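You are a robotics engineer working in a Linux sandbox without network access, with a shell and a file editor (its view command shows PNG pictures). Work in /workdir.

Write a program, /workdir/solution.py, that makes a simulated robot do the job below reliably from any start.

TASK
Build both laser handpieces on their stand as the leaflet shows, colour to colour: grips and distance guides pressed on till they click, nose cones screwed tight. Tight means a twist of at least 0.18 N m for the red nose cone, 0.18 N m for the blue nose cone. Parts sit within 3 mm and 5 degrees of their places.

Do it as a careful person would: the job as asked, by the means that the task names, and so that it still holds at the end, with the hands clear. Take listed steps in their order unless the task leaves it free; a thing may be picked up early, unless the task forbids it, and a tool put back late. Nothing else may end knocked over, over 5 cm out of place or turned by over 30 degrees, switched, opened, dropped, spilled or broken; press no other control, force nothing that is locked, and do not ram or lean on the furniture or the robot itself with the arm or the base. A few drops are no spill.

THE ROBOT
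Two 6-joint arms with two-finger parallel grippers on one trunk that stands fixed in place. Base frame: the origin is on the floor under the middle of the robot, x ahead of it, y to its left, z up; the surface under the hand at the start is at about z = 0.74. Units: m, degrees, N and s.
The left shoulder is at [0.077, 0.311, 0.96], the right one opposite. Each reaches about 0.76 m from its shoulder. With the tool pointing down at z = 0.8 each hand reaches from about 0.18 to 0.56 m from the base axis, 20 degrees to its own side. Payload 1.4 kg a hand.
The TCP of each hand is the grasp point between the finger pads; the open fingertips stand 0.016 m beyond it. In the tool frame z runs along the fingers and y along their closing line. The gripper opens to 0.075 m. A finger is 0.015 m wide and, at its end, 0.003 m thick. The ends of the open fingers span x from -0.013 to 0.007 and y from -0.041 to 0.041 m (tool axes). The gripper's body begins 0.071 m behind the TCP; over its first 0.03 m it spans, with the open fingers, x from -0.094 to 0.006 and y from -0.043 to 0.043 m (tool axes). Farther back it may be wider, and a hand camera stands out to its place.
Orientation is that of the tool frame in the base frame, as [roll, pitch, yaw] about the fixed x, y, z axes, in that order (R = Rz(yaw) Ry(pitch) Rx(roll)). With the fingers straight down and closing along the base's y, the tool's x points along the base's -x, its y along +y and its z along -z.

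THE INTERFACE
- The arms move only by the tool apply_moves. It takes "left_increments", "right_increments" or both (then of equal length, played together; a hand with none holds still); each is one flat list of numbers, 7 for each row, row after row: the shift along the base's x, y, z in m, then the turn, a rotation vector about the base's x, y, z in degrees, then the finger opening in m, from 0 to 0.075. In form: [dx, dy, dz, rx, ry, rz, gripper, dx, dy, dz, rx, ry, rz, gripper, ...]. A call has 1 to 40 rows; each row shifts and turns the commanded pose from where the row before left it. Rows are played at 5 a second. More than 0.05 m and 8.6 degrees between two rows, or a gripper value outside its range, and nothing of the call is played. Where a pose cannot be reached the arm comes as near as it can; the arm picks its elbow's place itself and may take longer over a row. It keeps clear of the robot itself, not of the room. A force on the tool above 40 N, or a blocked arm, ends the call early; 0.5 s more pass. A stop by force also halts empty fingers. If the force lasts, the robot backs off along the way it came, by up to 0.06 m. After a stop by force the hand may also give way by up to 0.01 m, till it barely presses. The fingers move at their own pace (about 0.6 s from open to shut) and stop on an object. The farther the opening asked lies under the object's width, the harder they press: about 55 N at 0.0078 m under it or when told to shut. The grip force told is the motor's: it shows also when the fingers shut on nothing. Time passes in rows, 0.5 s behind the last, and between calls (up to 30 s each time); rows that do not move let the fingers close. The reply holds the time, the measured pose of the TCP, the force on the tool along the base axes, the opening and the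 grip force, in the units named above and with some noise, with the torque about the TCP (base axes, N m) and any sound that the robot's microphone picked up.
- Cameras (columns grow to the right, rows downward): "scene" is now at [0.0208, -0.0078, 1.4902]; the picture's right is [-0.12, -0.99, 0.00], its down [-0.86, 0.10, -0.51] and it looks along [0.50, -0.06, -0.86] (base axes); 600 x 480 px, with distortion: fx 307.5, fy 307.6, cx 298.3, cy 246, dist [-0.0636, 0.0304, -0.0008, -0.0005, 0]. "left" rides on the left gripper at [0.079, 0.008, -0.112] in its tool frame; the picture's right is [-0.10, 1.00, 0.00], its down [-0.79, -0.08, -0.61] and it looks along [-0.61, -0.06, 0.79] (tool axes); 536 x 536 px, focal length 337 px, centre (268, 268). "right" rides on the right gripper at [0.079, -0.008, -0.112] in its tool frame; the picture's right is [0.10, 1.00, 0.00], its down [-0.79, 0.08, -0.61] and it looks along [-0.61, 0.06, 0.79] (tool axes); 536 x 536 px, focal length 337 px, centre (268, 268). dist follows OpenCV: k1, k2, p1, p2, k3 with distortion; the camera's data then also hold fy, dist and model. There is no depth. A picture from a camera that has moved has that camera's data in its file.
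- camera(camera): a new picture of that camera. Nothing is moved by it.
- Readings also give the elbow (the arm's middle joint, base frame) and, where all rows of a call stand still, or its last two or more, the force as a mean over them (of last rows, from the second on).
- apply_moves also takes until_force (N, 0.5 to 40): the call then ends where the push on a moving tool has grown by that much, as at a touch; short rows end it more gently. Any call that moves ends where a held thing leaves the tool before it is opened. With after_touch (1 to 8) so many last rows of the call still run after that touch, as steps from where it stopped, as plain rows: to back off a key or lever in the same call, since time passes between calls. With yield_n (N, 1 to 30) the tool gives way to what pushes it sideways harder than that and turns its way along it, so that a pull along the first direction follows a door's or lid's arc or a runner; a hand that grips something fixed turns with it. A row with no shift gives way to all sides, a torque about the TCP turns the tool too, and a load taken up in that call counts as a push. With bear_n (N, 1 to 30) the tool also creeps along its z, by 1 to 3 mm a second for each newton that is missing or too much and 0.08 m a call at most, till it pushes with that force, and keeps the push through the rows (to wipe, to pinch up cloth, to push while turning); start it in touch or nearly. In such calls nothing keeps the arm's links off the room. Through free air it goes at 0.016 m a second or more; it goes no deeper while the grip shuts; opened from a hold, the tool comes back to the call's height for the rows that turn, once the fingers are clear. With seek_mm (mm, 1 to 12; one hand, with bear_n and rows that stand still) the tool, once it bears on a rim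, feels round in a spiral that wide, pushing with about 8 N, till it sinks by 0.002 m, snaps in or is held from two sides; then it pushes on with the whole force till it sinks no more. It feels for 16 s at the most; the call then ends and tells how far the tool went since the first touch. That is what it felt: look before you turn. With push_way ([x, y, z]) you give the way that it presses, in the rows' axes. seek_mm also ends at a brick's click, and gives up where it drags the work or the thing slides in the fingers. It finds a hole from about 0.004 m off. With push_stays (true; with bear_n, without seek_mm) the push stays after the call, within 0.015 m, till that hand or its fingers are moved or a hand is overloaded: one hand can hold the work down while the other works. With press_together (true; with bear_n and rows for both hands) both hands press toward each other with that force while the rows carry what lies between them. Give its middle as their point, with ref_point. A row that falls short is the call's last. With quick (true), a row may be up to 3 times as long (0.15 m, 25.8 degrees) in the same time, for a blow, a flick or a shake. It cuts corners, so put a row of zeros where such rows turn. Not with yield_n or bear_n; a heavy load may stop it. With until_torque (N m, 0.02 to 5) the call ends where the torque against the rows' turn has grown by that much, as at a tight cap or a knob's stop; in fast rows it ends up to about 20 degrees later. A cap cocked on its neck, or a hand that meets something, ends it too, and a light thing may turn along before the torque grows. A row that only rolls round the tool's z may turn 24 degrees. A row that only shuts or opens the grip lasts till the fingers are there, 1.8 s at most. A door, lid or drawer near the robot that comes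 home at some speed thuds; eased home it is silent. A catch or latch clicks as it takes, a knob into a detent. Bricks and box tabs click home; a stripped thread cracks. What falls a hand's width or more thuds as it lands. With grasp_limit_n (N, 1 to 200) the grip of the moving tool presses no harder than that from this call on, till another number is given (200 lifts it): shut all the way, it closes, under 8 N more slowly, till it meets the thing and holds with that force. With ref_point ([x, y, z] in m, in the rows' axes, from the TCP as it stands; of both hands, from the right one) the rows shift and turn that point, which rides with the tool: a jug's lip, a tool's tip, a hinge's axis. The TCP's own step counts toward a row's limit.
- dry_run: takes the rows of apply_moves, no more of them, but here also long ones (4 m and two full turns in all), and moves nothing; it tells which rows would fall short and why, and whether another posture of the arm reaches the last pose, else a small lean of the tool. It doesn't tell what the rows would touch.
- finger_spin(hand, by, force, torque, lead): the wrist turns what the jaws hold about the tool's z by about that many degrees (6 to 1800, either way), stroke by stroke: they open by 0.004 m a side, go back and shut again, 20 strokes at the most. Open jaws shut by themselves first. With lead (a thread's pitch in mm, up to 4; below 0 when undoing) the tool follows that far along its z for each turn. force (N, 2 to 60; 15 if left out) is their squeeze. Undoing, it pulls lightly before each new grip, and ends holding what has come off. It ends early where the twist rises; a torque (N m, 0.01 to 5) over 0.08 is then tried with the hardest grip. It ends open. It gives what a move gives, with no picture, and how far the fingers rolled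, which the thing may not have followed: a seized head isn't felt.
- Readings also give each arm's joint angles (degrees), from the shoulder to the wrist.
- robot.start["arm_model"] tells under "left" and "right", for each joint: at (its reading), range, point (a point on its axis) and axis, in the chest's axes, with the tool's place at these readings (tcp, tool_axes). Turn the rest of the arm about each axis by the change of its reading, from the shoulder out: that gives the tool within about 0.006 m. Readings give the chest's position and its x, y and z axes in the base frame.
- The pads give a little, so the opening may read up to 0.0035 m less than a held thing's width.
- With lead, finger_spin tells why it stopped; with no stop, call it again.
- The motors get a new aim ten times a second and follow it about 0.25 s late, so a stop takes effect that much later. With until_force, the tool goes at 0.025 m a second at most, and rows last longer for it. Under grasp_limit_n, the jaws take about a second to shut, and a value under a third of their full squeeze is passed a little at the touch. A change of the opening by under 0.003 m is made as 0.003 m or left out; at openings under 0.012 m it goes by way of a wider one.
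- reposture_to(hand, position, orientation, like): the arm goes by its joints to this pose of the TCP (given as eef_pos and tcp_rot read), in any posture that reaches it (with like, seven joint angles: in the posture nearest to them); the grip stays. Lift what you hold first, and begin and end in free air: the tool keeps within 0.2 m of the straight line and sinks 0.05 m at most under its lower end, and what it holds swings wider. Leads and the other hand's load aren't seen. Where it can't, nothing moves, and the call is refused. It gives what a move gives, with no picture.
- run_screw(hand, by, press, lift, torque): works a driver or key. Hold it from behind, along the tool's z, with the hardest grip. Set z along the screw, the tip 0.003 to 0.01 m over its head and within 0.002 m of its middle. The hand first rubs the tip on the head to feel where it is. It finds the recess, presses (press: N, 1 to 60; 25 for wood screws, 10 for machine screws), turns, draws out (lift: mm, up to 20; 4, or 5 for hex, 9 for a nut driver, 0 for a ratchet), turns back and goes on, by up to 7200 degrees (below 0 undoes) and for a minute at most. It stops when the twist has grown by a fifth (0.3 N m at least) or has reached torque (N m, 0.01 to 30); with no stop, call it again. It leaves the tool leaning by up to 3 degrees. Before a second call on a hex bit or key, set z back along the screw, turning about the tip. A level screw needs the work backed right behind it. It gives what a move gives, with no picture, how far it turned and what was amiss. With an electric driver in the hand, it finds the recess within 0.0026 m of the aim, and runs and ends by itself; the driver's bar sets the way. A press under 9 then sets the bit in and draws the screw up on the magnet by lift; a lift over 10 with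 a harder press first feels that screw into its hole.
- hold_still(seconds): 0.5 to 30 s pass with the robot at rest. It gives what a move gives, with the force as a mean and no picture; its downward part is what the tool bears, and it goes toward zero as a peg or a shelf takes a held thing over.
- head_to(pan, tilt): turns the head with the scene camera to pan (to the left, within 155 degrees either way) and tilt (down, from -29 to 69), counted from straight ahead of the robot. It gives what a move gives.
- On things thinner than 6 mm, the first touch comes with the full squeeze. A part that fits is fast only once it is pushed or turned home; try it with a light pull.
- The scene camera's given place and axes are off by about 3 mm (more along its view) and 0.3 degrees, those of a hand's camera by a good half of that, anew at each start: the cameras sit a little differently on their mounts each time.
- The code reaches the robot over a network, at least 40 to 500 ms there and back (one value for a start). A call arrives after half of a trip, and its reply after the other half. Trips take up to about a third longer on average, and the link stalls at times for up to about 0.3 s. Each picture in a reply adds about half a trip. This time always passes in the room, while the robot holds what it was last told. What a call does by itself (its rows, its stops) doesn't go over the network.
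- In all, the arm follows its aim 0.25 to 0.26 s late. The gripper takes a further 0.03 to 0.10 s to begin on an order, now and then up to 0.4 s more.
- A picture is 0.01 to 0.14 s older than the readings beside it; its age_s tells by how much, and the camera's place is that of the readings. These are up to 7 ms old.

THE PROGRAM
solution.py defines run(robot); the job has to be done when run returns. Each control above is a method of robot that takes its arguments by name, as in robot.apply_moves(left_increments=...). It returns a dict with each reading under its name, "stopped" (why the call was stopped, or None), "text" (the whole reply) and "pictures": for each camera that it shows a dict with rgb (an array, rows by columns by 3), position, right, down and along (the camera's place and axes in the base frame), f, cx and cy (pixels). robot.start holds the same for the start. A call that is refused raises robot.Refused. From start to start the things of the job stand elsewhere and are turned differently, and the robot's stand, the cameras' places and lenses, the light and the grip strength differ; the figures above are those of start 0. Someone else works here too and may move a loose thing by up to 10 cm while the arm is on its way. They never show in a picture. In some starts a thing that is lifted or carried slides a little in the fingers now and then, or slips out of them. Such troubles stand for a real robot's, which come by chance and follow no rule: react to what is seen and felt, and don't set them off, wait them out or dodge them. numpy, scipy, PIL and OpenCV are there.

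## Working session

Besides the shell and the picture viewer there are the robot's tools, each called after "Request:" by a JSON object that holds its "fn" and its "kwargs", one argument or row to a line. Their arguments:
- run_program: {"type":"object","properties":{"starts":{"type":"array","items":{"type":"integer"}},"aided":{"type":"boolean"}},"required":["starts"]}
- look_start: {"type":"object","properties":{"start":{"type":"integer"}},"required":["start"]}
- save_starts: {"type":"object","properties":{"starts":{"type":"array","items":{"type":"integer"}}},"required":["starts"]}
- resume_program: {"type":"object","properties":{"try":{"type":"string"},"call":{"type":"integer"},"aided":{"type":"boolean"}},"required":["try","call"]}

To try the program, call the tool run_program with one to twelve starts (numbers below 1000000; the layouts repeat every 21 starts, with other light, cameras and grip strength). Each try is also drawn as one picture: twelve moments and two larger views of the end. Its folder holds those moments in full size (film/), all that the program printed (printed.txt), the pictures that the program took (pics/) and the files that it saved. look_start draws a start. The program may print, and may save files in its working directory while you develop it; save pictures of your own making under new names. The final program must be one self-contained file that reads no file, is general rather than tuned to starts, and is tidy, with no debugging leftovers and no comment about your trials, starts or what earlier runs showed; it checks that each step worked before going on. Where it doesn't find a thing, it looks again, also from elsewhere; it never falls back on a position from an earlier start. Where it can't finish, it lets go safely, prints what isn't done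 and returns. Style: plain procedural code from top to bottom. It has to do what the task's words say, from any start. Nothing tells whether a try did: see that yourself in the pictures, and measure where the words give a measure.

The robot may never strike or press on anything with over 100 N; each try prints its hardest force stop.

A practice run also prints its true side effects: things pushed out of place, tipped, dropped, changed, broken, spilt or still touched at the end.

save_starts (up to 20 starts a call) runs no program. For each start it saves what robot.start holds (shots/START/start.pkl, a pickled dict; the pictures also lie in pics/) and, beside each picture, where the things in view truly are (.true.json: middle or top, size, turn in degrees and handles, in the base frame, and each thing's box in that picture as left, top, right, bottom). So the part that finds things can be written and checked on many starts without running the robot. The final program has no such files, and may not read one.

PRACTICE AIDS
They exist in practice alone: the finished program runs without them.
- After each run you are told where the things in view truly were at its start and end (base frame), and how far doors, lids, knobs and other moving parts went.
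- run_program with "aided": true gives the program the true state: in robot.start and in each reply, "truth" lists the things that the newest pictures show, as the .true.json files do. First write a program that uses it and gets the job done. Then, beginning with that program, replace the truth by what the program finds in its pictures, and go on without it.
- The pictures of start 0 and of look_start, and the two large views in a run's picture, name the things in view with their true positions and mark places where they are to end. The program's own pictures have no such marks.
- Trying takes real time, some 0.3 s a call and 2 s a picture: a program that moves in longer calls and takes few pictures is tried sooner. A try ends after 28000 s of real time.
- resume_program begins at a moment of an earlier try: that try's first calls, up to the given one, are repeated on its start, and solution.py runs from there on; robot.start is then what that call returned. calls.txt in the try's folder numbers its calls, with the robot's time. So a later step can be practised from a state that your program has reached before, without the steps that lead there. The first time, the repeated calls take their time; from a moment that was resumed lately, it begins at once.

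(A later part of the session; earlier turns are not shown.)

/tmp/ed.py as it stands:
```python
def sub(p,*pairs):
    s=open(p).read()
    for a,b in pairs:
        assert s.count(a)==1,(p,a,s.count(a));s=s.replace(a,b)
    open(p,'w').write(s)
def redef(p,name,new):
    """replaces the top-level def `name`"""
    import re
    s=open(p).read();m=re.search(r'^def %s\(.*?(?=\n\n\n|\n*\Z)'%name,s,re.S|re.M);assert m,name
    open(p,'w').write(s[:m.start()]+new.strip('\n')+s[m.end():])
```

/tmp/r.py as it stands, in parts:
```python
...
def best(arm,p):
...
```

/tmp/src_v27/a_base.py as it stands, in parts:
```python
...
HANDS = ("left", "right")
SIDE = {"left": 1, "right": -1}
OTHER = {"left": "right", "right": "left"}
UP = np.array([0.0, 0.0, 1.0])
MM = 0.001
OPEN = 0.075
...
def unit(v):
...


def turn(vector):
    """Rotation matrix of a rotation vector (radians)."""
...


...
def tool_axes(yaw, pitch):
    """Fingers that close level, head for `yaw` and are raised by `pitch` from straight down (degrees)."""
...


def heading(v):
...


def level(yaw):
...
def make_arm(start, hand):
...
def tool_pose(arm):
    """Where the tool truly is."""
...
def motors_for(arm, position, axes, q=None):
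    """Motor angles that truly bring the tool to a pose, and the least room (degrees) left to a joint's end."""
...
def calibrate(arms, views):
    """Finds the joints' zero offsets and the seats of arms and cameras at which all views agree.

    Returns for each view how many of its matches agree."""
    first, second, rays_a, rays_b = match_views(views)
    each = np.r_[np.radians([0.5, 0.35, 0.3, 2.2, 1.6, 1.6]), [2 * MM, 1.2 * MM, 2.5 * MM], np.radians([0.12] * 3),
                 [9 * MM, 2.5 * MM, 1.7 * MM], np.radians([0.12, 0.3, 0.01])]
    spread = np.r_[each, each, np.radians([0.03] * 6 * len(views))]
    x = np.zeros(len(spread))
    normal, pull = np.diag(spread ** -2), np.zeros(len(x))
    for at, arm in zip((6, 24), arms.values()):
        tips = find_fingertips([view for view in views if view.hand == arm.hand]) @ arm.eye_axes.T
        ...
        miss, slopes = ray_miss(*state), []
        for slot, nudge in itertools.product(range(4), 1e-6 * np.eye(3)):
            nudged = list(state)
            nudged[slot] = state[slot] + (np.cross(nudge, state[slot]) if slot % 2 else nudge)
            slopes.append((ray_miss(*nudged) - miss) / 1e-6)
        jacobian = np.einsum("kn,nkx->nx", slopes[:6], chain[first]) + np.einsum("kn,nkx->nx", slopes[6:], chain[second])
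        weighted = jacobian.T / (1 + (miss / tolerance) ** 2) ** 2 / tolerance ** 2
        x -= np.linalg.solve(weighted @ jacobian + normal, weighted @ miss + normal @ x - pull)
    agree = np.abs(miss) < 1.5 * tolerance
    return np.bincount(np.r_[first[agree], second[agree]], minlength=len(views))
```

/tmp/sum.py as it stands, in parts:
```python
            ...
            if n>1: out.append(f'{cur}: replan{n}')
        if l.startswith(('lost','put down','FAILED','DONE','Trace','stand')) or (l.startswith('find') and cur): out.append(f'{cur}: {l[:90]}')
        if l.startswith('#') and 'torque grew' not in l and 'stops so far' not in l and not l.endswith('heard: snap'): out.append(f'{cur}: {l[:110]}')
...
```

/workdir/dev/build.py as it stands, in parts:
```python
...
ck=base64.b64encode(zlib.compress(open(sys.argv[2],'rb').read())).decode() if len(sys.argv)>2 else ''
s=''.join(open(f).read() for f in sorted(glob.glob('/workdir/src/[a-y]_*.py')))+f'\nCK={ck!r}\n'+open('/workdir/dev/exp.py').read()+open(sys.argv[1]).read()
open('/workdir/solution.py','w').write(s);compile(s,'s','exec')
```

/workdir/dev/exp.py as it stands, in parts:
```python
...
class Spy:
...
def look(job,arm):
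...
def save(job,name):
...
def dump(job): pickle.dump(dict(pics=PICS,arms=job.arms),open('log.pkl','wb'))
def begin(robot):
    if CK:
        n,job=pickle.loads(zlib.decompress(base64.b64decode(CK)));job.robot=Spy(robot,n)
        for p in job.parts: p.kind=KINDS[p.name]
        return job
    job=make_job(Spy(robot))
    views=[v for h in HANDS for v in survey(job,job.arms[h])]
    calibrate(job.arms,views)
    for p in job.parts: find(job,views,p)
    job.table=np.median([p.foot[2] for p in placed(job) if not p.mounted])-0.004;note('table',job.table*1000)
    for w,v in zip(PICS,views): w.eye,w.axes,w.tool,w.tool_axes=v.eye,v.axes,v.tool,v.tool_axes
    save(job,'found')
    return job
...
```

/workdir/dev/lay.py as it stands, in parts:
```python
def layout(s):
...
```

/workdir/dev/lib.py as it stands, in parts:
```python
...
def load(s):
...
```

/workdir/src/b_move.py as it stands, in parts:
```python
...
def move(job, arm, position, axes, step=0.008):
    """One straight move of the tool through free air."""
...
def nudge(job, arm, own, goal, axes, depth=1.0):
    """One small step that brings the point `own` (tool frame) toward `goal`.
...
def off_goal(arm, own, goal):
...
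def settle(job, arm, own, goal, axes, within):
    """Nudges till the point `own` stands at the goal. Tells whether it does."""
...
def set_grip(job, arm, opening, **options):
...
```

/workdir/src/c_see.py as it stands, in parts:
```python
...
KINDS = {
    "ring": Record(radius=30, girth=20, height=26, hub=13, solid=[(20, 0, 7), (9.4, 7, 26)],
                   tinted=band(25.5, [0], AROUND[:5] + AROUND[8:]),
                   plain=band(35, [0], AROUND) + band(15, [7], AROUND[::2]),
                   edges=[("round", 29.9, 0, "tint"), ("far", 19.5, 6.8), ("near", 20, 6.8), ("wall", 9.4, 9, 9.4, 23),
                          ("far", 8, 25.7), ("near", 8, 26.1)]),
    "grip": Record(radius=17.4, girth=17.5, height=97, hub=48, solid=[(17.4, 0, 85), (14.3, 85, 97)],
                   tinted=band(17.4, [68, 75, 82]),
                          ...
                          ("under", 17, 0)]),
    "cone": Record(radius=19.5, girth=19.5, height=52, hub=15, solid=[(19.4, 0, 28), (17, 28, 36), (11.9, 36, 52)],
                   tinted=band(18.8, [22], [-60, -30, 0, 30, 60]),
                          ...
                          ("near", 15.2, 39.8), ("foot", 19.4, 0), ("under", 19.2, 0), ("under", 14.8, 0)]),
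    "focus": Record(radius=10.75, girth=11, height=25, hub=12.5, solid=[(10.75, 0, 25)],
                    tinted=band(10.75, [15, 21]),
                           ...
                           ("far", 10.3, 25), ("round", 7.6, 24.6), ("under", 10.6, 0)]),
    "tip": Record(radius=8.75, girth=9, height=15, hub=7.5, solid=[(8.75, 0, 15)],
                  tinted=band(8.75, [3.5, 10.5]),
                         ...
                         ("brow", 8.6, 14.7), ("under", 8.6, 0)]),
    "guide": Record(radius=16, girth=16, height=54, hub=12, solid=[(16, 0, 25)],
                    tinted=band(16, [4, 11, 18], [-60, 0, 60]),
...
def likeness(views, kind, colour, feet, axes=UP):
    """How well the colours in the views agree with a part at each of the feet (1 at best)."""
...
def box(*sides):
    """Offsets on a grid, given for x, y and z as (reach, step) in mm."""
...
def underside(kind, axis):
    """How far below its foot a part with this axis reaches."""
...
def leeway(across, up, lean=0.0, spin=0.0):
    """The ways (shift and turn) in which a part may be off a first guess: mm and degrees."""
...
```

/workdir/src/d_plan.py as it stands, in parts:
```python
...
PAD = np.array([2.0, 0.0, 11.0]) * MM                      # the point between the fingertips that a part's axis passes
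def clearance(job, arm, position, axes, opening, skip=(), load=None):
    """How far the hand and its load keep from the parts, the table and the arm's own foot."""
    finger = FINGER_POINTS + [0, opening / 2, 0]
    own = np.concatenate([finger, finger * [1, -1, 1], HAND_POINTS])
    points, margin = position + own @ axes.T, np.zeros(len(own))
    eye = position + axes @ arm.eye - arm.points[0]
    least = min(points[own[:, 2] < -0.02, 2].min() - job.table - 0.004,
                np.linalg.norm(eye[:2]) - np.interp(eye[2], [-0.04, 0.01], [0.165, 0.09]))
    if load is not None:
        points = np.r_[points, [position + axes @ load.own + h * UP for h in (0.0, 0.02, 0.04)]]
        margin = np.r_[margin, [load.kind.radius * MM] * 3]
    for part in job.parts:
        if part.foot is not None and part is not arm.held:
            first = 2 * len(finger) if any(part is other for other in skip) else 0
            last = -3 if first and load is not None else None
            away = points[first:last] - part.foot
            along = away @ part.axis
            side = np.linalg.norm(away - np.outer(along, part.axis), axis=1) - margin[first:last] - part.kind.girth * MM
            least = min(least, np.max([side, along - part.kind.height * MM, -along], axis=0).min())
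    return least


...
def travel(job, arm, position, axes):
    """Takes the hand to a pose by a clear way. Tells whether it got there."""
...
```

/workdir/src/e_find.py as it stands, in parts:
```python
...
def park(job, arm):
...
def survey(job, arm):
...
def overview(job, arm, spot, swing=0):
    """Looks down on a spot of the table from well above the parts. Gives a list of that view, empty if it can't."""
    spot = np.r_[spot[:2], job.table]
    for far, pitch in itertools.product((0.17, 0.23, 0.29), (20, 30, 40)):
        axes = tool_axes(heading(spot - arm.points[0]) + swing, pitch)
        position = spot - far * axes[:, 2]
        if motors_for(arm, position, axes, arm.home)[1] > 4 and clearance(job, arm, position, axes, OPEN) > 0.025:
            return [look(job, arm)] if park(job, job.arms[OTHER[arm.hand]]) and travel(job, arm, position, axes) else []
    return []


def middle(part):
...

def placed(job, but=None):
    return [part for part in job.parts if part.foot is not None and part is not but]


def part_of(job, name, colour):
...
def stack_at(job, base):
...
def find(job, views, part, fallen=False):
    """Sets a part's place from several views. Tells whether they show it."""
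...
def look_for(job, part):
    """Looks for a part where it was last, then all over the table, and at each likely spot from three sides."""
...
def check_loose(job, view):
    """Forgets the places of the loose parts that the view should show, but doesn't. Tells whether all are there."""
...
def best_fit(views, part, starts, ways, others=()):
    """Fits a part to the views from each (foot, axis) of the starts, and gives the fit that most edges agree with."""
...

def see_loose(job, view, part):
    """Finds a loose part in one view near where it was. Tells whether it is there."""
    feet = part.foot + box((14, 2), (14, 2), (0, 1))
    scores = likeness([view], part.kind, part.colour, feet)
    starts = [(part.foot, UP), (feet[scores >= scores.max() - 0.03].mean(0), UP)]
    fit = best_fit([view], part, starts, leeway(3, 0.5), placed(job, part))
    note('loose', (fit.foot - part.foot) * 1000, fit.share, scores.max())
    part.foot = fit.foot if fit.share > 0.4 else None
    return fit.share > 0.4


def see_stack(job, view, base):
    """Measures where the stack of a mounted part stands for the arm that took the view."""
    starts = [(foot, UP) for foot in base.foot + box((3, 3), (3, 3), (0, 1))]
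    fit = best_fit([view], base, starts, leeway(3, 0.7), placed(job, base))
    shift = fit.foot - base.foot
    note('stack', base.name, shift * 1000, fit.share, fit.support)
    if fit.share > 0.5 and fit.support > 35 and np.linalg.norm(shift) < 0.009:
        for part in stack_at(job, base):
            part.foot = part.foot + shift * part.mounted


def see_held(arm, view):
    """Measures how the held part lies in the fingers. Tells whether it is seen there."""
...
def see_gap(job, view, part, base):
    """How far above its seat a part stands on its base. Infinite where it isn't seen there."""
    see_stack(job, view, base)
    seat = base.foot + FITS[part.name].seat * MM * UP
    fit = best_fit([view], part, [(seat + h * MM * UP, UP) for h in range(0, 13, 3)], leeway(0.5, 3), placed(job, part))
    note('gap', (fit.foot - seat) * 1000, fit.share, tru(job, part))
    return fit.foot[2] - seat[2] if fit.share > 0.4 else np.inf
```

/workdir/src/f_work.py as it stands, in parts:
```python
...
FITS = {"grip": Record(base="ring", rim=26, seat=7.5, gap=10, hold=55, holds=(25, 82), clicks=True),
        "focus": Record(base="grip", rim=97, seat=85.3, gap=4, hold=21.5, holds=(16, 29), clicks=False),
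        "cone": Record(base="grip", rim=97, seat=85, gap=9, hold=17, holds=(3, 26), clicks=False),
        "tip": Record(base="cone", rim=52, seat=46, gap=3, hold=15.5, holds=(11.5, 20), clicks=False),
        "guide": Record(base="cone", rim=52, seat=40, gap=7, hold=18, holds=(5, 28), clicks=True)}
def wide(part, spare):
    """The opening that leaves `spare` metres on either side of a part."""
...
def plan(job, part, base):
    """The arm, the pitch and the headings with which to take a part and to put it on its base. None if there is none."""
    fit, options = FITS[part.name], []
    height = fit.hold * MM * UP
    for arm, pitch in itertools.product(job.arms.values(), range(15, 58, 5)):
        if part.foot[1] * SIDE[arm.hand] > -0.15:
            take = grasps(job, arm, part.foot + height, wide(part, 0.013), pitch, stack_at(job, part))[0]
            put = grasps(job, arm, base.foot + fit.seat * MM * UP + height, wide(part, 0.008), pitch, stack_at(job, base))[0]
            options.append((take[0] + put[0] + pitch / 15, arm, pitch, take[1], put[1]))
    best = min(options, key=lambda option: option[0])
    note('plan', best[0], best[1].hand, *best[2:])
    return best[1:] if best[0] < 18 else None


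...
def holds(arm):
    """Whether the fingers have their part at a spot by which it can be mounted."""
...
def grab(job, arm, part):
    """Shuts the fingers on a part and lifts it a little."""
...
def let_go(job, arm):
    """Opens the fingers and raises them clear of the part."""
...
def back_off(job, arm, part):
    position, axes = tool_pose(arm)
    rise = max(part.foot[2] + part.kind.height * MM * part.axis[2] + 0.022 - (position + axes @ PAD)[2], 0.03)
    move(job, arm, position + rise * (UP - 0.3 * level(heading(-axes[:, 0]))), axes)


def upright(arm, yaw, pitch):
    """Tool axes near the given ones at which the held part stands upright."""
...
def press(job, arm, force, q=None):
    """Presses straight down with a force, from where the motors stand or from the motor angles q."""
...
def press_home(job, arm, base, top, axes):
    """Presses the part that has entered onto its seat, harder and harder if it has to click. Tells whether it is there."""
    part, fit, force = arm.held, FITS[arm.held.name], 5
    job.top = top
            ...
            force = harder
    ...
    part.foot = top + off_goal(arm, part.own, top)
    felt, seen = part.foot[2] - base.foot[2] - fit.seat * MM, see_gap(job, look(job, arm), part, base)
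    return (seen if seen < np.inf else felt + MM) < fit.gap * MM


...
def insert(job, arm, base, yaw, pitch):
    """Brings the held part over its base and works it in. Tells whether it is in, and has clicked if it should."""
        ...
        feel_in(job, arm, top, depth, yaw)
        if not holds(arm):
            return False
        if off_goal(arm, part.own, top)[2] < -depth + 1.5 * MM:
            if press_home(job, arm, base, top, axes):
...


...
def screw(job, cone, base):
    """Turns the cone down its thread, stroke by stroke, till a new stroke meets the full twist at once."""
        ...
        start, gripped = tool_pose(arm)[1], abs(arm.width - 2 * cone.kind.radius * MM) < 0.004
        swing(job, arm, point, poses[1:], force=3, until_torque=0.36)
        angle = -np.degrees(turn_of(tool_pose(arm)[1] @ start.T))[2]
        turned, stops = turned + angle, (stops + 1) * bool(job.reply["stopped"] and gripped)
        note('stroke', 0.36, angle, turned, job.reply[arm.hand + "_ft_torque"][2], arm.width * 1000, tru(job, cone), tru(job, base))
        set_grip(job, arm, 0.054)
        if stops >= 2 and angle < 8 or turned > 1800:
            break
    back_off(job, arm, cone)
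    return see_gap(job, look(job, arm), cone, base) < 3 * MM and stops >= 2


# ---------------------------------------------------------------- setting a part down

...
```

```bash
cd /workdir && python3 - <<'E'
import sys;sys.path.insert(0,'/tmp')
from ed import *
sub('src/d_plan.py',
('[position + axes @ load.own + h * UP for h in (0.0, 0.02, 0.04)]','position + (load.own + np.outer([0, 0.02, 0.04], load.own_axis)) @ axes.T'))
sub('src/e_find.py',
('''    """Looks down on a spot of the table from well above the parts. Gives a list of that view, empty if it can't."""
    spot = np.r_[spot[:2], job.table]
''','''    """Looks down on a spot from well above the parts. Gives a list of that view, empty if it can't."""
'''),
('''def placed(job''','''def summit(part):
    return part.foot[2] + MM * (part.kind.height * max(part.axis[2], 0) + part.kind.radius * np.linalg.norm(part.axis[:2]))


def seat_of(part, base):
    return base.foot + FITS[part.name].seat * MM * UP


def restack(job):
    """Sets the places of the mounted parts from those of the rings."""
    for part in job.parts:
        if part.base is not None:
            part.foot, part.axis = seat_of(part, part.base), UP


def placed(job'''))
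redef('src/e_find.py','see_loose','''
def see_loose(job, view, part):
    """Finds a loose part in one view near where it was. Tells whether it is there."""
    feet = part.foot + box((14, 2), (14, 2), (0, 1))
    scores = likeness([view], part.kind, part.colour, feet, part.axis)
    starts = [(foot, part.axis) for foot in (part.foot, feet[scores >= scores.max() - 0.03].mean(0))]
    fit = best_fit([view], part, starts, leeway(3, 0.5, 0, 3), placed(job, part))
    note('loose', (fit.foot - part.foot) * 1000, fit.share, scores.max())
    part.foot, part.axis = fit.foot if fit.share > 0.4 else None, fit.axis
    return fit.share > 0.4
''')
redef('src/e_find.py','see_stack','''
def see_stack(job, view, base):
    """Measures where the stack of a mounted part stands for the arm that took the view. Tells whether it shows at all."""
    starts = [(foot, UP) for foot in base.foot + box((3, 3), (3, 3), (0, 1))]
    fit = best_fit([view], base, starts, leeway(3, 0.7), placed(job, base))
    shift = fit.foot - base.foot
    note('stack', base.name, shift * 1000, fit.share, fit.support)
    if fit.share > 0.5 and fit.support > 35 and np.linalg.norm(shift) < 0.009:
        for part in stack_at(job, base):
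            part.foot = part.foot + shift * part.mounted
    return fit.share > 0.25
''')
sub('src/e_find.py',
('''    seat = base.foot + FITS[part.name].seat * MM * UP
''','''    seat = seat_of(part, base)
'''))
open('src/e_find.py','a').write('''

def check_seat(job, arm, part, base):
    """The gap under a part that has been let go, as seen from where the hand stands or else from other sides."""
    gap = see_gap(job, look(job, arm), part, base)
    for swing in (25, -25):
        if gap == np.inf:
            gap = min([gap] + [see_gap(job, view, part, base) for view in overview(job, arm, seat_of(part, base), swing)])
    return gap
''')
f='src/f_work.py'
sub(f,('base.foot + fit.seat * MM * UP + height, wide','seat_of(part, base) + height, wide'),
('''    felt, seen = part.foot[2] - base.foot[2] - fit.seat * MM, see_gap''','''    felt, seen = part.foot[2] - seat_of(part, base)[2], see_gap'''),
('''    rise = max(part.foot[2] + part.kind.height * MM * part.axis[2] + 0.022 - (position + axes @ PAD)[2], 0.03)''',
 '''    rise = max(summit(part) + 0.022 - (position + axes @ PAD)[2], 0.03)'''),
('''        see_stack(job, view, base)
        axes, top''','''        if not see_stack(job, view, base):
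            job.stand_seen = False
            return False
        axes, top'''),
('''        if not holds(arm):
            return False
        if off_goal''','''        if not holds(arm):
            return fit.clicks and job.clicks > 0
        if off_goal'''),
('until_torque=0.36)','until_torque=0.45 if stops else 0.36)'),
('''        if stops >= 2 and angle < 8 or turned > 1800:
            break
    back_off(job, arm, cone)
    return see_gap(job, look(job, arm), cone, base) < 3 * MM and stops >= 2''',
'''        tight = angle < 8 and stops >= (2 if turned > 900 else 5)
        if tight or turned > 1800:
            break
    back_off(job, arm, cone)
    return tight and check_seat(job, arm, cone, base) < 3 * MM'''),
("note('stroke', 0.36,","note('stroke', stops,"))
redef(f,'pick','''
def grip_point(part, axes, opening):
    """Where the fingers take a part: an upright one at its usual height, a fallen one at its middle, above the floor."""
    if part.axis[2] > 0.9:
        return part.foot + FITS[part.name].hold * MM * UP
    point = part.foot + max(part.kind.hub, 11) * MM * part.axis
    lowest = part.foot[2] - underside(part.kind, part.axis) + 0.0105 + abs(axes[2, 1]) * opening / 2
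    return np.r_[point[:2], max(point[2], lowest)]


def pick(job, arm, part, axes, opening):
    """Closes in on a loose part, looking at it twice, and takes it. Tells whether the fingers hold something."""
    if not park(job, job.arms[OTHER[arm.hand]]):
        return False
    arm.grip, point = opening, grip_point(part, axes, opening)
    for go, lift in ((travel, max(0.035, summit(part) + 0.018 - point[2])), (move, 0.01)):
        if not (go(job, arm, point + lift * UP - axes @ PAD, axes) and see_loose(job, look(job, arm), part)):
            return False
        point = grip_point(part, axes, opening)
    for _ in range(3):
        for lift in (0.006, 0.0025):
            nudge(job, arm, PAD, point + lift * UP, axes)
        if settle(job, arm, PAD, point, axes, 1.2 * MM):
            break
        move(job, arm, point + 0.012 * UP - axes @ PAD, axes)
    note('grasp', off_goal(arm, PAD, point) * 1000)
    return grab(job, arm, part)
''')
s=open(f).read()
s=s[:s.index('# ---------------------------------------------------------------- setting a part down')]+'''# ---------------------------------------------------------------- after a mishap

def free_spots(job, arm):
    """Spots of the table near the arm, where its wrist can tilt both ways, that lie well away from trays and stand."""
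    taken = np.array(job.taken + [middle(other) for other in placed(job, arm.held)])[:, :2]
    spots = [np.r_[(arm.points[0] + far * level(-SIDE[arm.hand] * yaw))[:2], job.table]
             for far in (0.345, 0.39) for yaw in range(31, 62, 6)]
    return sorted(spots, key=lambda spot: -min(np.linalg.norm(taken - spot[:2], axis=1).min(), 0.14) + 0.01 * abs(spot[0] - 0.3))


def steady(kind):
    """The tilt (degrees) from which a part settles upright when it is let go."""
    return np.degrees(np.arctan2(kind.radius, kind.hub)) / 2


def resting_pose(job, arm):
    """The tool pose that sets the held part on a free spot: upright if the hand can turn it so, else on its side."""
    part, options = arm.held, []
    for (rank, spot), pitch in itertools.product(enumerate(free_spots(job, arm)[:5]), range(-40, 71, 2)):
        axes = tool_axes(heading(spot - arm.points[0]), pitch)
        axis = axes @ part.own_axis
        position = spot + underside(part.kind, axis) * UP - axes @ part.own
        position[2] += max(job.table + 0.008 - (position + axes @ PAD)[2], 0)
        if motors_for(arm, position, axes, arm.home)[1] > 4 and clearance(job, arm, position, axes, wide(part, 0.009)) > 0:
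            tilt = np.degrees(np.arccos(np.clip(axis[2], -1, 1)))
            options.append((rank / 2 + (tilt if tilt < steady(part.kind) else 30 + abs(tilt - 90)), position, axes))
    return min(options, key=lambda option: option[0])[1:] if options else tool_pose(arm)


def put_down(job, arm):
    part, (position, axes) = arm.held, tool_pose(arm)
    move(job, arm, position + 0.03 * UP, axes)
    position, axes = resting_pose(job, arm)
    note('put down', position * 1000, axes @ part.own_axis)
    if travel(job, arm, position + 0.04 * UP, axes) and move(job, arm, position + 0.004 * UP, axes, 0.005):
        press(job, arm, 4)
        press(job, arm, 2)
    let_go(job, arm)
    part.foot, part.last = None, np.r_[middle(part)[:2], job.table]


def rid(job, arm, base):
    """Frees the hand of the part that it holds. One that it has lost may have dropped onto its base."""
    part = arm.held
    set_grip(job, arm, 0.0)
    if arm.width > 0.008:
        put_down(job, arm)
        return
    note('lost it')
    position, axes = tool_pose(arm)
    arm.held, part.foot, part.last = None, None, np.r_[position[:2], job.table]
    move(job, arm, position + 0.04 * UP, axes)
    set_grip(job, arm, OPEN)
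    gap = see_gap(job, look(job, arm), part, base)
    if gap < np.inf:
        part.foot, part.axis = seat_of(part, base) + gap * UP, UP


def plan_righting(job, part):
    """The arm and the tool axes with which to take a fallen part so that it can best be turned upright. None if none."""
    opening, options = wide(part, 0.008), [(25, None)]
    for arm, pitch, off, roll in itertools.product(job.arms.values(), range(-30, 51, 10), (0, 20, -20), (0, 12, -12, 24, -24)):
        straight = heading(part.foot - arm.points[0])
        for yaw in np.array([straight] if part.axis[2] < -0.9 else [heading(part.axis), heading(-part.axis)]) + off:
            axes = turn(np.radians(roll) * level(yaw)) @ tool_axes(yaw, pitch)
            position, own_axis = grip_point(part, axes, opening) - axes @ PAD, axes.T @ part.axis
            beyond = max(abs(np.degrees(np.arctan2(-own_axis[0], -own_axis[2])) - 10) - 40, 0)
            cost = 3 * (beyond > steady(part.kind)) + beyond / 40 + abs(off) / 12 + abs(roll) / 8
            if cost > min(option[0] for option in options) or part.foot[1] * SIDE[arm.hand] < -0.15:
                continue
            if min(motors_for(arm, position + lift * UP, axes, arm.home)[1] for lift in (0, 0.04)) > 3:
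                gap = clearance(job, arm, position, axes, opening, [part])
                options.append((cost + (max(0, 0.012 - gap) / 0.003) ** 2, (arm, axes)))
    note('righting', min(option[0] for option in options))
    return min(options, key=lambda option: option[0])[1]


# ---------------------------------------------------------------- the job

def find_lost(job):
    """Looks for all parts whose places aren't known. Tells whether it found them."""
    for part in job.parts:
        if (part.foot is None or part.name == "ring" and not job.stand_seen) and not look_for(job, part):
            print("The %s %s can't be found." % (part.colour, part.kind.title))
            return False
    job.stand_seen = True
    restack(job)
    return True


def mount(job, part, base):
    """Puts one part on its base, trying anew after a mishap. Tells whether it sits there, fastened."""
    note('=====', part.name, part.colour)
    job.tag = part.name
    for _ in range(12):
        if not find_lost(job):
            return False
        fallen = part.axis[2] < 0.9
        how = plan_righting(job, part) if fallen else plan(job, part, base)
        if how is None:
            return False
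        arm, axes, *put = how
        if not all(check_loose(job, view) for view in overview(job, arm, part.foot)):
            continue
        taken = pick(job, arm, part, axes, wide(part, 0.008 if fallen else 0.013)) and see_held(arm, look(job, arm))
        if fallen or not (taken and holds(arm) and insert(job, arm, base, *put)):
            if arm.held is not None:
                rid(job, arm, base)
            continue
        let_go(job, arm)
        gap = 0.0 if FITS[part.name].clicks else check_seat(job, arm, part, base)
        part.foot, part.axis = seat_of(part, base) + gap * UP if gap < np.inf else None, UP
        if gap < (10 if part.name == "cone" else 2.5) * MM:
            part.foot, part.base, part.mounted = seat_of(part, base), base, True
            return part.name != "cone" or screw(job, part, base) or screw(job, part, base)
    return False


def make_job(robot):
    job = Record(robot=robot, arms={hand: make_arm(robot.start, hand) for hand in HANDS}, table=0.74, taken=[], clicks=0,
                 stand_seen=True)
    job.parts = [Record(name=name, kind=kind, colour="gold" if name == "tip" else colour, foot=None, axis=UP,
                        last=np.array([0.5, 0.0, job.table]), mounted=name == "ring", base=None)
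                 for name, kind in KINDS.items() for colour in ("red", "blue")]
    return job
'''
open(f,'w').write(s)
sub(f,('''    """The arm, the pitch and the headings with which to take a part and to put it on its base. None if there is none."""''',
'''    """The arm, the tool axes with which to take a part, and the heading and pitch with which to mount it. None if none."""'''),
('options.append((take[0] + put[0] + pitch / 15, arm, pitch, take[1], put[1]))','options.append((take[0] + put[0] + pitch / 15, arm, tool_axes(take[1], pitch), put[1], pitch))'),
("note('plan', best[0], best[1].hand, *best[2:])","note('plan', best[0], best[1].hand, heading(-best[2][:, 0]), *best[3:])"))
sub('src/c_see.py',('"ring": Record(','"ring": Record(title="ring of the stand", '),('"grip": Record(','"grip": Record(title="grip", '),
('"cone": Record(','"cone": Record(title="nose cone", '),('"focus": Record(','"focus": Record(title="focus lens", '),
('"tip": Record(','"tip": Record(title="tip lens", '),('"guide": Record(','"guide": Record(title="distance guide", '))
sub('dev/exp.py',("    job.table=np.median","    job.taken=[p.foot for p in placed(job)]\n    job.table=np.median"))
E
cat > /tmp/rt.py <<'E'
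exec(open('/workdir/dev/lib.py').read());exec(open('/workdir/dev/lay.py').read())
def note(*a): pass
rng=np.random.default_rng(int(sys.argv[1]));import collections;C=collections.Counter()
for k in range(40):
    s=rng.integers(21);job=layout(s);job.taken=[p.foot for p in job.parts]
    for p in job.parts: p.mounted=p.name=='ring'
    name=list(FITS)[k%5];part=next(p for p in job.parts if p.name==name);ring=part_of(job,'ring',['red','blue'][k%2])
    for n in list(FITS)[:k%5]:
        for c,p in zip(('red','blue'),[p for p in job.parts if p.name==n]): p.colour=c;p.foot=seat_of(p,part_of(job,FITS[n].base,c))
    while True:
        c=part.foot+rng.random()*(ring.foot-part.foot)+rng.normal(0,0.03,3);c[2]=0.742
        if min(np.linalg.norm((c-p.foot)[:2])-p.kind.girth*MM for p in job.parts if p is not part)>part.kind.height*MM/2+0.01: break
    dip=np.radians(16*(name=='cone'));part.axis=np.cos(dip)*level(rng.random()*360)-np.sin(dip)*UP
    if name=='focus' and k%3==0: part.axis=-UP
    part.foot=c-part.kind.hub*MM*part.axis;part.foot[2]=0.742+underside(part.kind,part.axis)
    log=[];t0=time.time()
    for it in range(4):
        how=plan_righting(job,part)
        if how is None: log.append('NONE');break
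        arm,axes=how;pos=grip_point(part,axes,wide(part,0.008))-axes@PAD
        part.own=axes.T@(part.foot-pos);part.own[1]=0;part.own_axis=unit(axes.T@part.axis*[1,0,1]);arm.held=part
        p2,a2=resting_pose(job,arm);ax=a2@part.own_axis;tilt=np.degrees(np.arccos(ax[2]));arm.held=None
        log.append('%s roll%d pitch%d -> %s tilt %d'%(arm.hand[0],np.degrees(np.arcsin(axes[2,1])),np.degrees(np.arcsin(-axes[2,0])),p2[:2].round(2),tilt))
        part.foot=p2+a2@part.own
        if tilt<steady(part.kind):
            part.axis=UP;part.foot[2]=0.74;h=plan(job,part,part_of(job,FITS[name].base,ring.colour));log.append('UP' if h else 'NOPLAN');break
        part.axis=np.cos(dip)*level(heading(ax))-np.sin(dip)*UP;part.foot[2]=0.74+underside(part.kind,part.axis)
    C[log[-1],len(log)]+=1
    print(s,name,c[:2],'%.0fs'%(time.time()-t0),' | '.join(log))
print(C)
E
python3 /tmp/rt.py 1
```

```text
9 grip [0.48 0.08] 4s l roll0 pitch0 -> [0.35 0.03] tilt 90 | r roll0 pitch-29 -> [ 0.31 -0.07] tilt 0 | UP
10 focus [ 0.49 -0.11] 6s r roll0 pitch39 -> [ 0.32 -0.06] tilt 90 | l roll0 pitch-29 -> [0.31 0.07] tilt 1 | UP
2 cone [0.46 0.12] 4s l roll0 pitch0 -> [0.32 0.06] tilt 90 | r roll0 pitch50 -> [ 0.3  -0.08] tilt 90 | l roll0 pitch-29 -> [0.31 0.07] tilt 15 | UP
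9 tip [ 0.51 -0.07] 8s r roll24 pitch9 -> [ 0.32 -0.06] tilt 89 | l roll0 pitch-29 -> [0.31 0.07] tilt 3 | UP
8 guide [ 0.52 -0.28] 3s r roll12 pitch-19 -> [ 0.31 -0.07] tilt 16 | UP
10 grip [0.54 0.16] 3s l roll0 pitch39 -> [0.28 0.05] tilt 90 | l roll0 pitch50 -> [0.28 0.05] tilt 90 | l roll0 pitch50 -> [0.28 0.05] tilt 90 | l roll0 pitch50 -> [0.28 0.05] tilt 90
16 focus [ 0.46 -0.25] 3s r roll0 pitch50 -> [ 0.31 -0.07] tilt 100 | l roll0 pitch-29 -> [0.31 0.07] tilt 1 | UP
17 cone [0.54 0.08] 6s l roll0 pitch29 -> [0.32 0.06] tilt 90 | r roll0 pitch50 -> [ 0.3  -0.08] tilt 90 | l roll0 pitch-29 -> [0.31 0.07] tilt 15 | UP
18 tip [ 0.55 -0.03] 8s r roll24 pitch9 -> [ 0.32 -0.06] tilt 90 | l roll0 pitch-29 -> [0.31 0.07] tilt 3 | UP
4 guide [ 0.46 -0.15] 3s r roll0 pitch0 -> [ 0.32 -0.06] tilt 90 | l roll0 pitch50 -> [0.32 0.06] tilt 11 | UP
14 grip [0.48 0.18] 3s l roll0 pitch-10 -> [0.32 0.  ] tilt 90 | r roll0 pitch-29 -> [ 0.31 -0.07] tilt 0 | UP
13 focus [ 0.49 -0.12] 5s r roll0 pitch0 -> [ 0.32 -0.05] tilt 90 | l roll0 pitch-29 -> [0.31 0.07] tilt 1 | UP
13 cone [0.44 0.19] 2s l roll0 pitch-29 -> [0.31 0.07] tilt 16 | UP
5 tip [0.48 0.1 ] 3s r roll-12 pitch48 -> [ 0.32 -0.06] tilt 11 | UP
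5 guide [ 0.45 -0.07] 2s l roll0 pitch50 -> [0.26 0.01] tilt 12 | UP
7 grip [0.56 0.18] 3s l roll0 pitch10 -> [0.35 0.03] tilt 90 | r roll12 pitch48 -> [ 0.31 -0.07] tilt 9 | UP
2 focus [ 0.48 -0.14] 4s r roll0 pitch-19 -> [ 0.31 -0.07] tilt 12 | UP
7 cone [0.39 0.07] 2s l roll0 pitch-29 -> [0.31 0.07] tilt 16 | UP
0 tip [ 0.51 -0.16] 4s r roll0 pitch20 -> [ 0.32 -0.06] tilt 90 | l roll0 pitch-20 -> [0.31 0.07] tilt 12 | UP
4 guide [ 0.48 -0.09] 5s r roll0 pitch20 -> [ 0.32 -0.06] tilt 90 | l roll0 pitch50 -> [0.32 0.06] tilt 11 | UP
20 grip [0.48 0.13] 2s l roll0 pitch-20 -> [0.31 0.01] tilt 1 | UP
14 focus [ 0.48 -0.08] 3s r roll0 pitch50 -> [ 0.31 -0.07] tilt 100 | l roll0 pitch-29 -> [0.28 0.05] tilt 1 | UP
19 cone [0.55 0.26] 2s l roll0 pitch-29 -> [0.31 0.07] tilt 15 | UP
3 tip [ 0.48 -0.08] 3s r roll0 pitch50 -> [ 0.32 -0.06] tilt 11 | UP
12 guide [ 0.6  -0.29] 3s r roll24 pitch-18 -> [ 0.31 -0.07] tilt 12 | UP
10 grip [0.58 0.17] 2s l roll12 pitch48 -> [0.31 0.07] tilt 9 | UP
6 focus [ 0.44 -0.04] 3s r roll-23 pitch-27 -> [ 0.3  -0.07] tilt 2 | UP
18 cone [0.54 0.25] 3s l roll0 pitch20 -> [0.3  0.07] tilt 90 | l roll0 pitch50 -> [0.3  0.08] tilt 90 | l roll0 pitch50 -> [0.3  0.08] tilt 90 | l roll0 pitch50 -> [0.3  0.08] tilt 90
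17 tip [ 0.51 -0.26] 2s r roll0 pitch-20 -> [ 0.31 -0.07] tilt 14 | UP
12 guide [ 0.47 -0.32] 3s r roll12 pitch-19 -> [ 0.31 -0.07] tilt 16 | UP
5 grip [0.62 0.3 ] 5s l roll0 pitch20 -> [ 0.31 -0.06] tilt 90 | r roll0 pitch-29 -> [ 0.31 -0.07] tilt 0 | UP
20 focus [ 0.52 -0.06] 5s r roll0 pitch20 -> [ 0.32 -0.06] tilt 90 | l roll0 pitch-20 -> [0.31 0.07] tilt 12 | UP
7 cone [0.46 0.27] 2s l roll-12 pitch-29 -> [0.31 0.07] tilt 15 | UP
1 tip [ 0.57 -0.13] 8s r roll-12 pitch19 -> [ 0.32 -0.06] tilt 90 | l roll0 pitch-29 -> [0.31 0.07] tilt 3 | UP
12 guide [ 0.52 -0.38] 2s r roll0 pitch-29 -> [ 0.31 -0.07] tilt 3 | UP
16 grip [0.58 0.01] 4s l roll-12 pitch48 -> [0.31 0.07] tilt 9 | UP
7 focus [ 0.52 -0.09] 4s r roll0 pitch50 -> [ 0.31 -0.07] tilt 100 | l roll0 pitch-29 -> [0.31 0.07] tilt 1 | UP
8 cone [0.58 0.12] 5s l roll0 pitch20 -> [0.32 0.06] tilt 90 | r roll0 pitch-29 -> [ 0.31 -0.07] tilt 16 | UP
9 tip [ 0.45 -0.18] 3s r roll0 pitch29 -> [ 0.32 -0.06] tilt 90 | l roll0 pitch-29 -> [0.31 0.07] tilt 3 | UP
13 guide [ 0.48 -0.17] 3s r roll0 pitch10 -> [ 0.32 -0.06] tilt 90 | l roll0 pitch-29 -> [0.31 0.07] tilt 3 | UP
Counter({('UP', 3): 19, ('UP', 2): 17, ('UP', 4): 2, ('l roll0 pitch50 -> [0.28 0.05] tilt 90', 4): 1, ('l roll0 pitch50 -> [0.3  0.08] tilt 90', 4): 1})
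```

```bash
cd /workdir && python3 - <<'E'
import sys;sys.path.insert(0,'/tmp')
from ed import *
sub('src/f_work.py',('return np.degrees(np.arctan2(kind.radius, kind.hub)) / 2','return min(0.7 * np.degrees(np.arctan2(kind.radius, kind.hub)), 30)'),
('else 30 + abs(tilt - 90))','else 35 + abs(tilt - 90))'),
('range(-30, 51, 10), (0, 20, -20)','range(-30, 56, 7), (0, 20, -20)'),
('abs(np.degrees(np.arctan2(-own_axis[0], -own_axis[2])) - 10) - 40, 0)','abs(np.degrees(np.arctan2(-own_axis[0], -own_axis[2])) - 11) - 40, 0)'))
E
python3 /tmp/rt.py 1 | tail -1 & python3 /tmp/rt.py 2 | grep -v 'UP$'; wait
cat > /tmp/fa.py <<'E'
exec(open('/workdir/dev/lib.py').read())
def note(*a): pass
for s in map(int,sys.argv[1:]):
    D=load(s)
    if s==int(sys.argv[1]): print(D.keys())
    job=Record(table=0.74,parts=[Record(name=name, kind=kind, colour="gold" if name == "tip" else colour, foot=None, axis=UP,mounted=name == "ring", base=None) for name, kind in KINDS.items() for colour in ("red", "blue")])
    t0=time.time();ok=[find(job,D['views'],p) for p in job.parts]
    exec(open('/workdir/dev/lay.py').read());L=layout(s)
    err=[min(np.linalg.norm(p.foot-q.foot) for q in L.parts if q.name==p.name and q.colour==p.colour)*1000 if p.foot is not None else -1 for p in job.parts]
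    print(s,sum(ok),'%.0fs'%(time.time()-t0),np.round(err))
E
python3 /tmp/fa.py 1 11 12 14 16 & python3 /tmp/fa.py 19 3 5 6 9; wait
```

```text
Counter({('UP', 2): 23, ('UP', 3): 17})
Counter({('UP', 2): 21, ('UP', 3): 19})
dict_keys(['views', 'fing', 'arms', 'truth'])
1 12 5s [8. 9. 2. 2. 2. 2. 2. 2. 2. 2. 2. 2.]
11 12 6s [4. 4. 6. 6. 6. 6. 7. 7. 8. 8. 8. 7.]
12 12 5s [ 5.  5. 11. 11. 11. 11. 10. 10. 10. 10. 10. 10.]
14 12 6s [9. 9. 3. 3. 4. 3. 3. 3. 3. 3. 3. 3.]
16 12 5s [7. 7. 2. 2. 2. 2. 2. 2. 2. 2. 2. 2.]
dict_keys(['views', 'fing', 'arms', 'truth'])
19 12 7s [12. 12. 12. 12. 11. 11. 16. 17. 17. 17. 18. 17.]
3 12 6s [1. 2. 5. 6. 5. 5. 5. 5. 5. 5. 6. 6.]
5 12 8s [6. 7. 2. 2. 2. 3. 3. 3. 3. 3. 2. 2.]
6 12 7s [11. 10.  6.  5.  6.  6.  5.  5.  4.  4.  4.  4.]
9 12 4s [14. 14. 10. 11. 11. 10.  8.  7.  7.  7.  7.  8.]
```

```bash
cd /workdir && cat >> src/f_work.py <<'E'


def get_to_know(job):
    """Surveys the table with both hand cameras, calibrates the arms on these views and finds the parts in them."""
    views = [view for arm in job.arms.values() for view in survey(job, arm)]
    calibrate(job.arms, views)
    job.taken = [part.foot for part in job.parts if find(job, views, part)]
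    floors = [part.foot[2] for part in placed(job) if not part.mounted]
    if floors:
        job.table = np.median(floors) - 0.004


def build(job, steps):
    """Works through the leaflet, and strikes what is done from the steps. Of a pair, the one farther from its arm is first."""
    for name, fit in FITS.items():
        if not find_lost(job):
            return
        pair = [part for part in job.parts if part.name == name]
        shoulder = job.arms[HANDS[int(pair[0].foot[1] + pair[1].foot[1] < 0)]].points[0]
        for colour in sorted(COLOURS, key=lambda colour: -np.linalg.norm(part_of(job, "ring", colour).foot - shoulder)):
            part = next(part for part in pair if part.colour in (colour, "gold") and not part.mounted)
            if not mount(job, part, part_of(job, fit.base, colour)):
                return
            steps.remove((name, colour))


def run(robot):
    job, steps = make_job(robot), list(itertools.product(FITS, COLOURS))
    try:
        get_to_know(job)
        build(job, steps)
    except robot.Refused as refusal:
        print("The robot refused a move:", refusal)
    for arm in job.arms.values():
        if arm.held is not None:
            put_down(job, arm)
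        park(job, arm)
    for name, colour in steps:
        print("Not done: the %s of the %s handpiece." % (KINDS[name].title, colour))
    if not steps:
        print("Both handpieces are built.")
E
python3 - <<'E'
import sys;sys.path.insert(0,'/tmp')
from ed import *
sub('src/f_work.py',('for colour in ("red", "blue")]','for colour in COLOURS]'))
sub('src/a_base.py',('SIDE = {','COLOURS = ("red", "blue")\nSIDE = {'),
('''at which all views agree.

    Returns for each view how many of its matches agree."""''','''at which all views agree."""'''),
('''    agree = np.abs(miss) < 1.5 * tolerance
    return np.bincount(np.r_[first[agree], second[agree]], minlength=len(views))
''',''))
E
cat > dev/full.py <<'E'
_run,_mount,_make=run,mount,make_job
JOB=[]
def make_job(robot):
    JOB.append(_make(robot));return JOB[0]
def mount(job,part,base):
    save(job,'before_'+part.name+base.colour);return _mount(job,part,base)
def run(robot):
    try: _run(Spy(robot))
    finally:
        dump(JOB[0]);print(' '*2500)
E
sed -i "s/('lost','put down','FAILED','DONE','Trace','stand')/('lost','put down','Not done','Both','The ','Trace','righting')/" /tmp/sum.py
python3 dev/build.py dev/full.py && tail -c 600 src/a_base.py; du -sh runs; df -h /workdir | tail -1
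```

```text
iss, slopes = ray_miss(*state), []
        for slot, nudge in itertools.product(range(4), 1e-6 * np.eye(3)):
            nudged = list(state)
            nudged[slot] = state[slot] + (np.cross(nudge, state[slot]) if slot % 2 else nudge)
            slopes.append((ray_miss(*nudged) - miss) / 1e-6)
        jacobian = np.einsum("kn,nkx->nx", slopes[:6], chain[first]) + np.einsum("kn,nkx->nx", slopes[6:], chain[second])
        weighted = jacobian.T / (1 + (miss / tolerance) ** 2) ** 2 / tolerance ** 2
        x -= np.linalg.solve(weighted @ jacobian + normal, weighted @ miss + normal @ x - pull)
3.4G	runs
/dev/vda        252G  5.5G   76G   7% /
```

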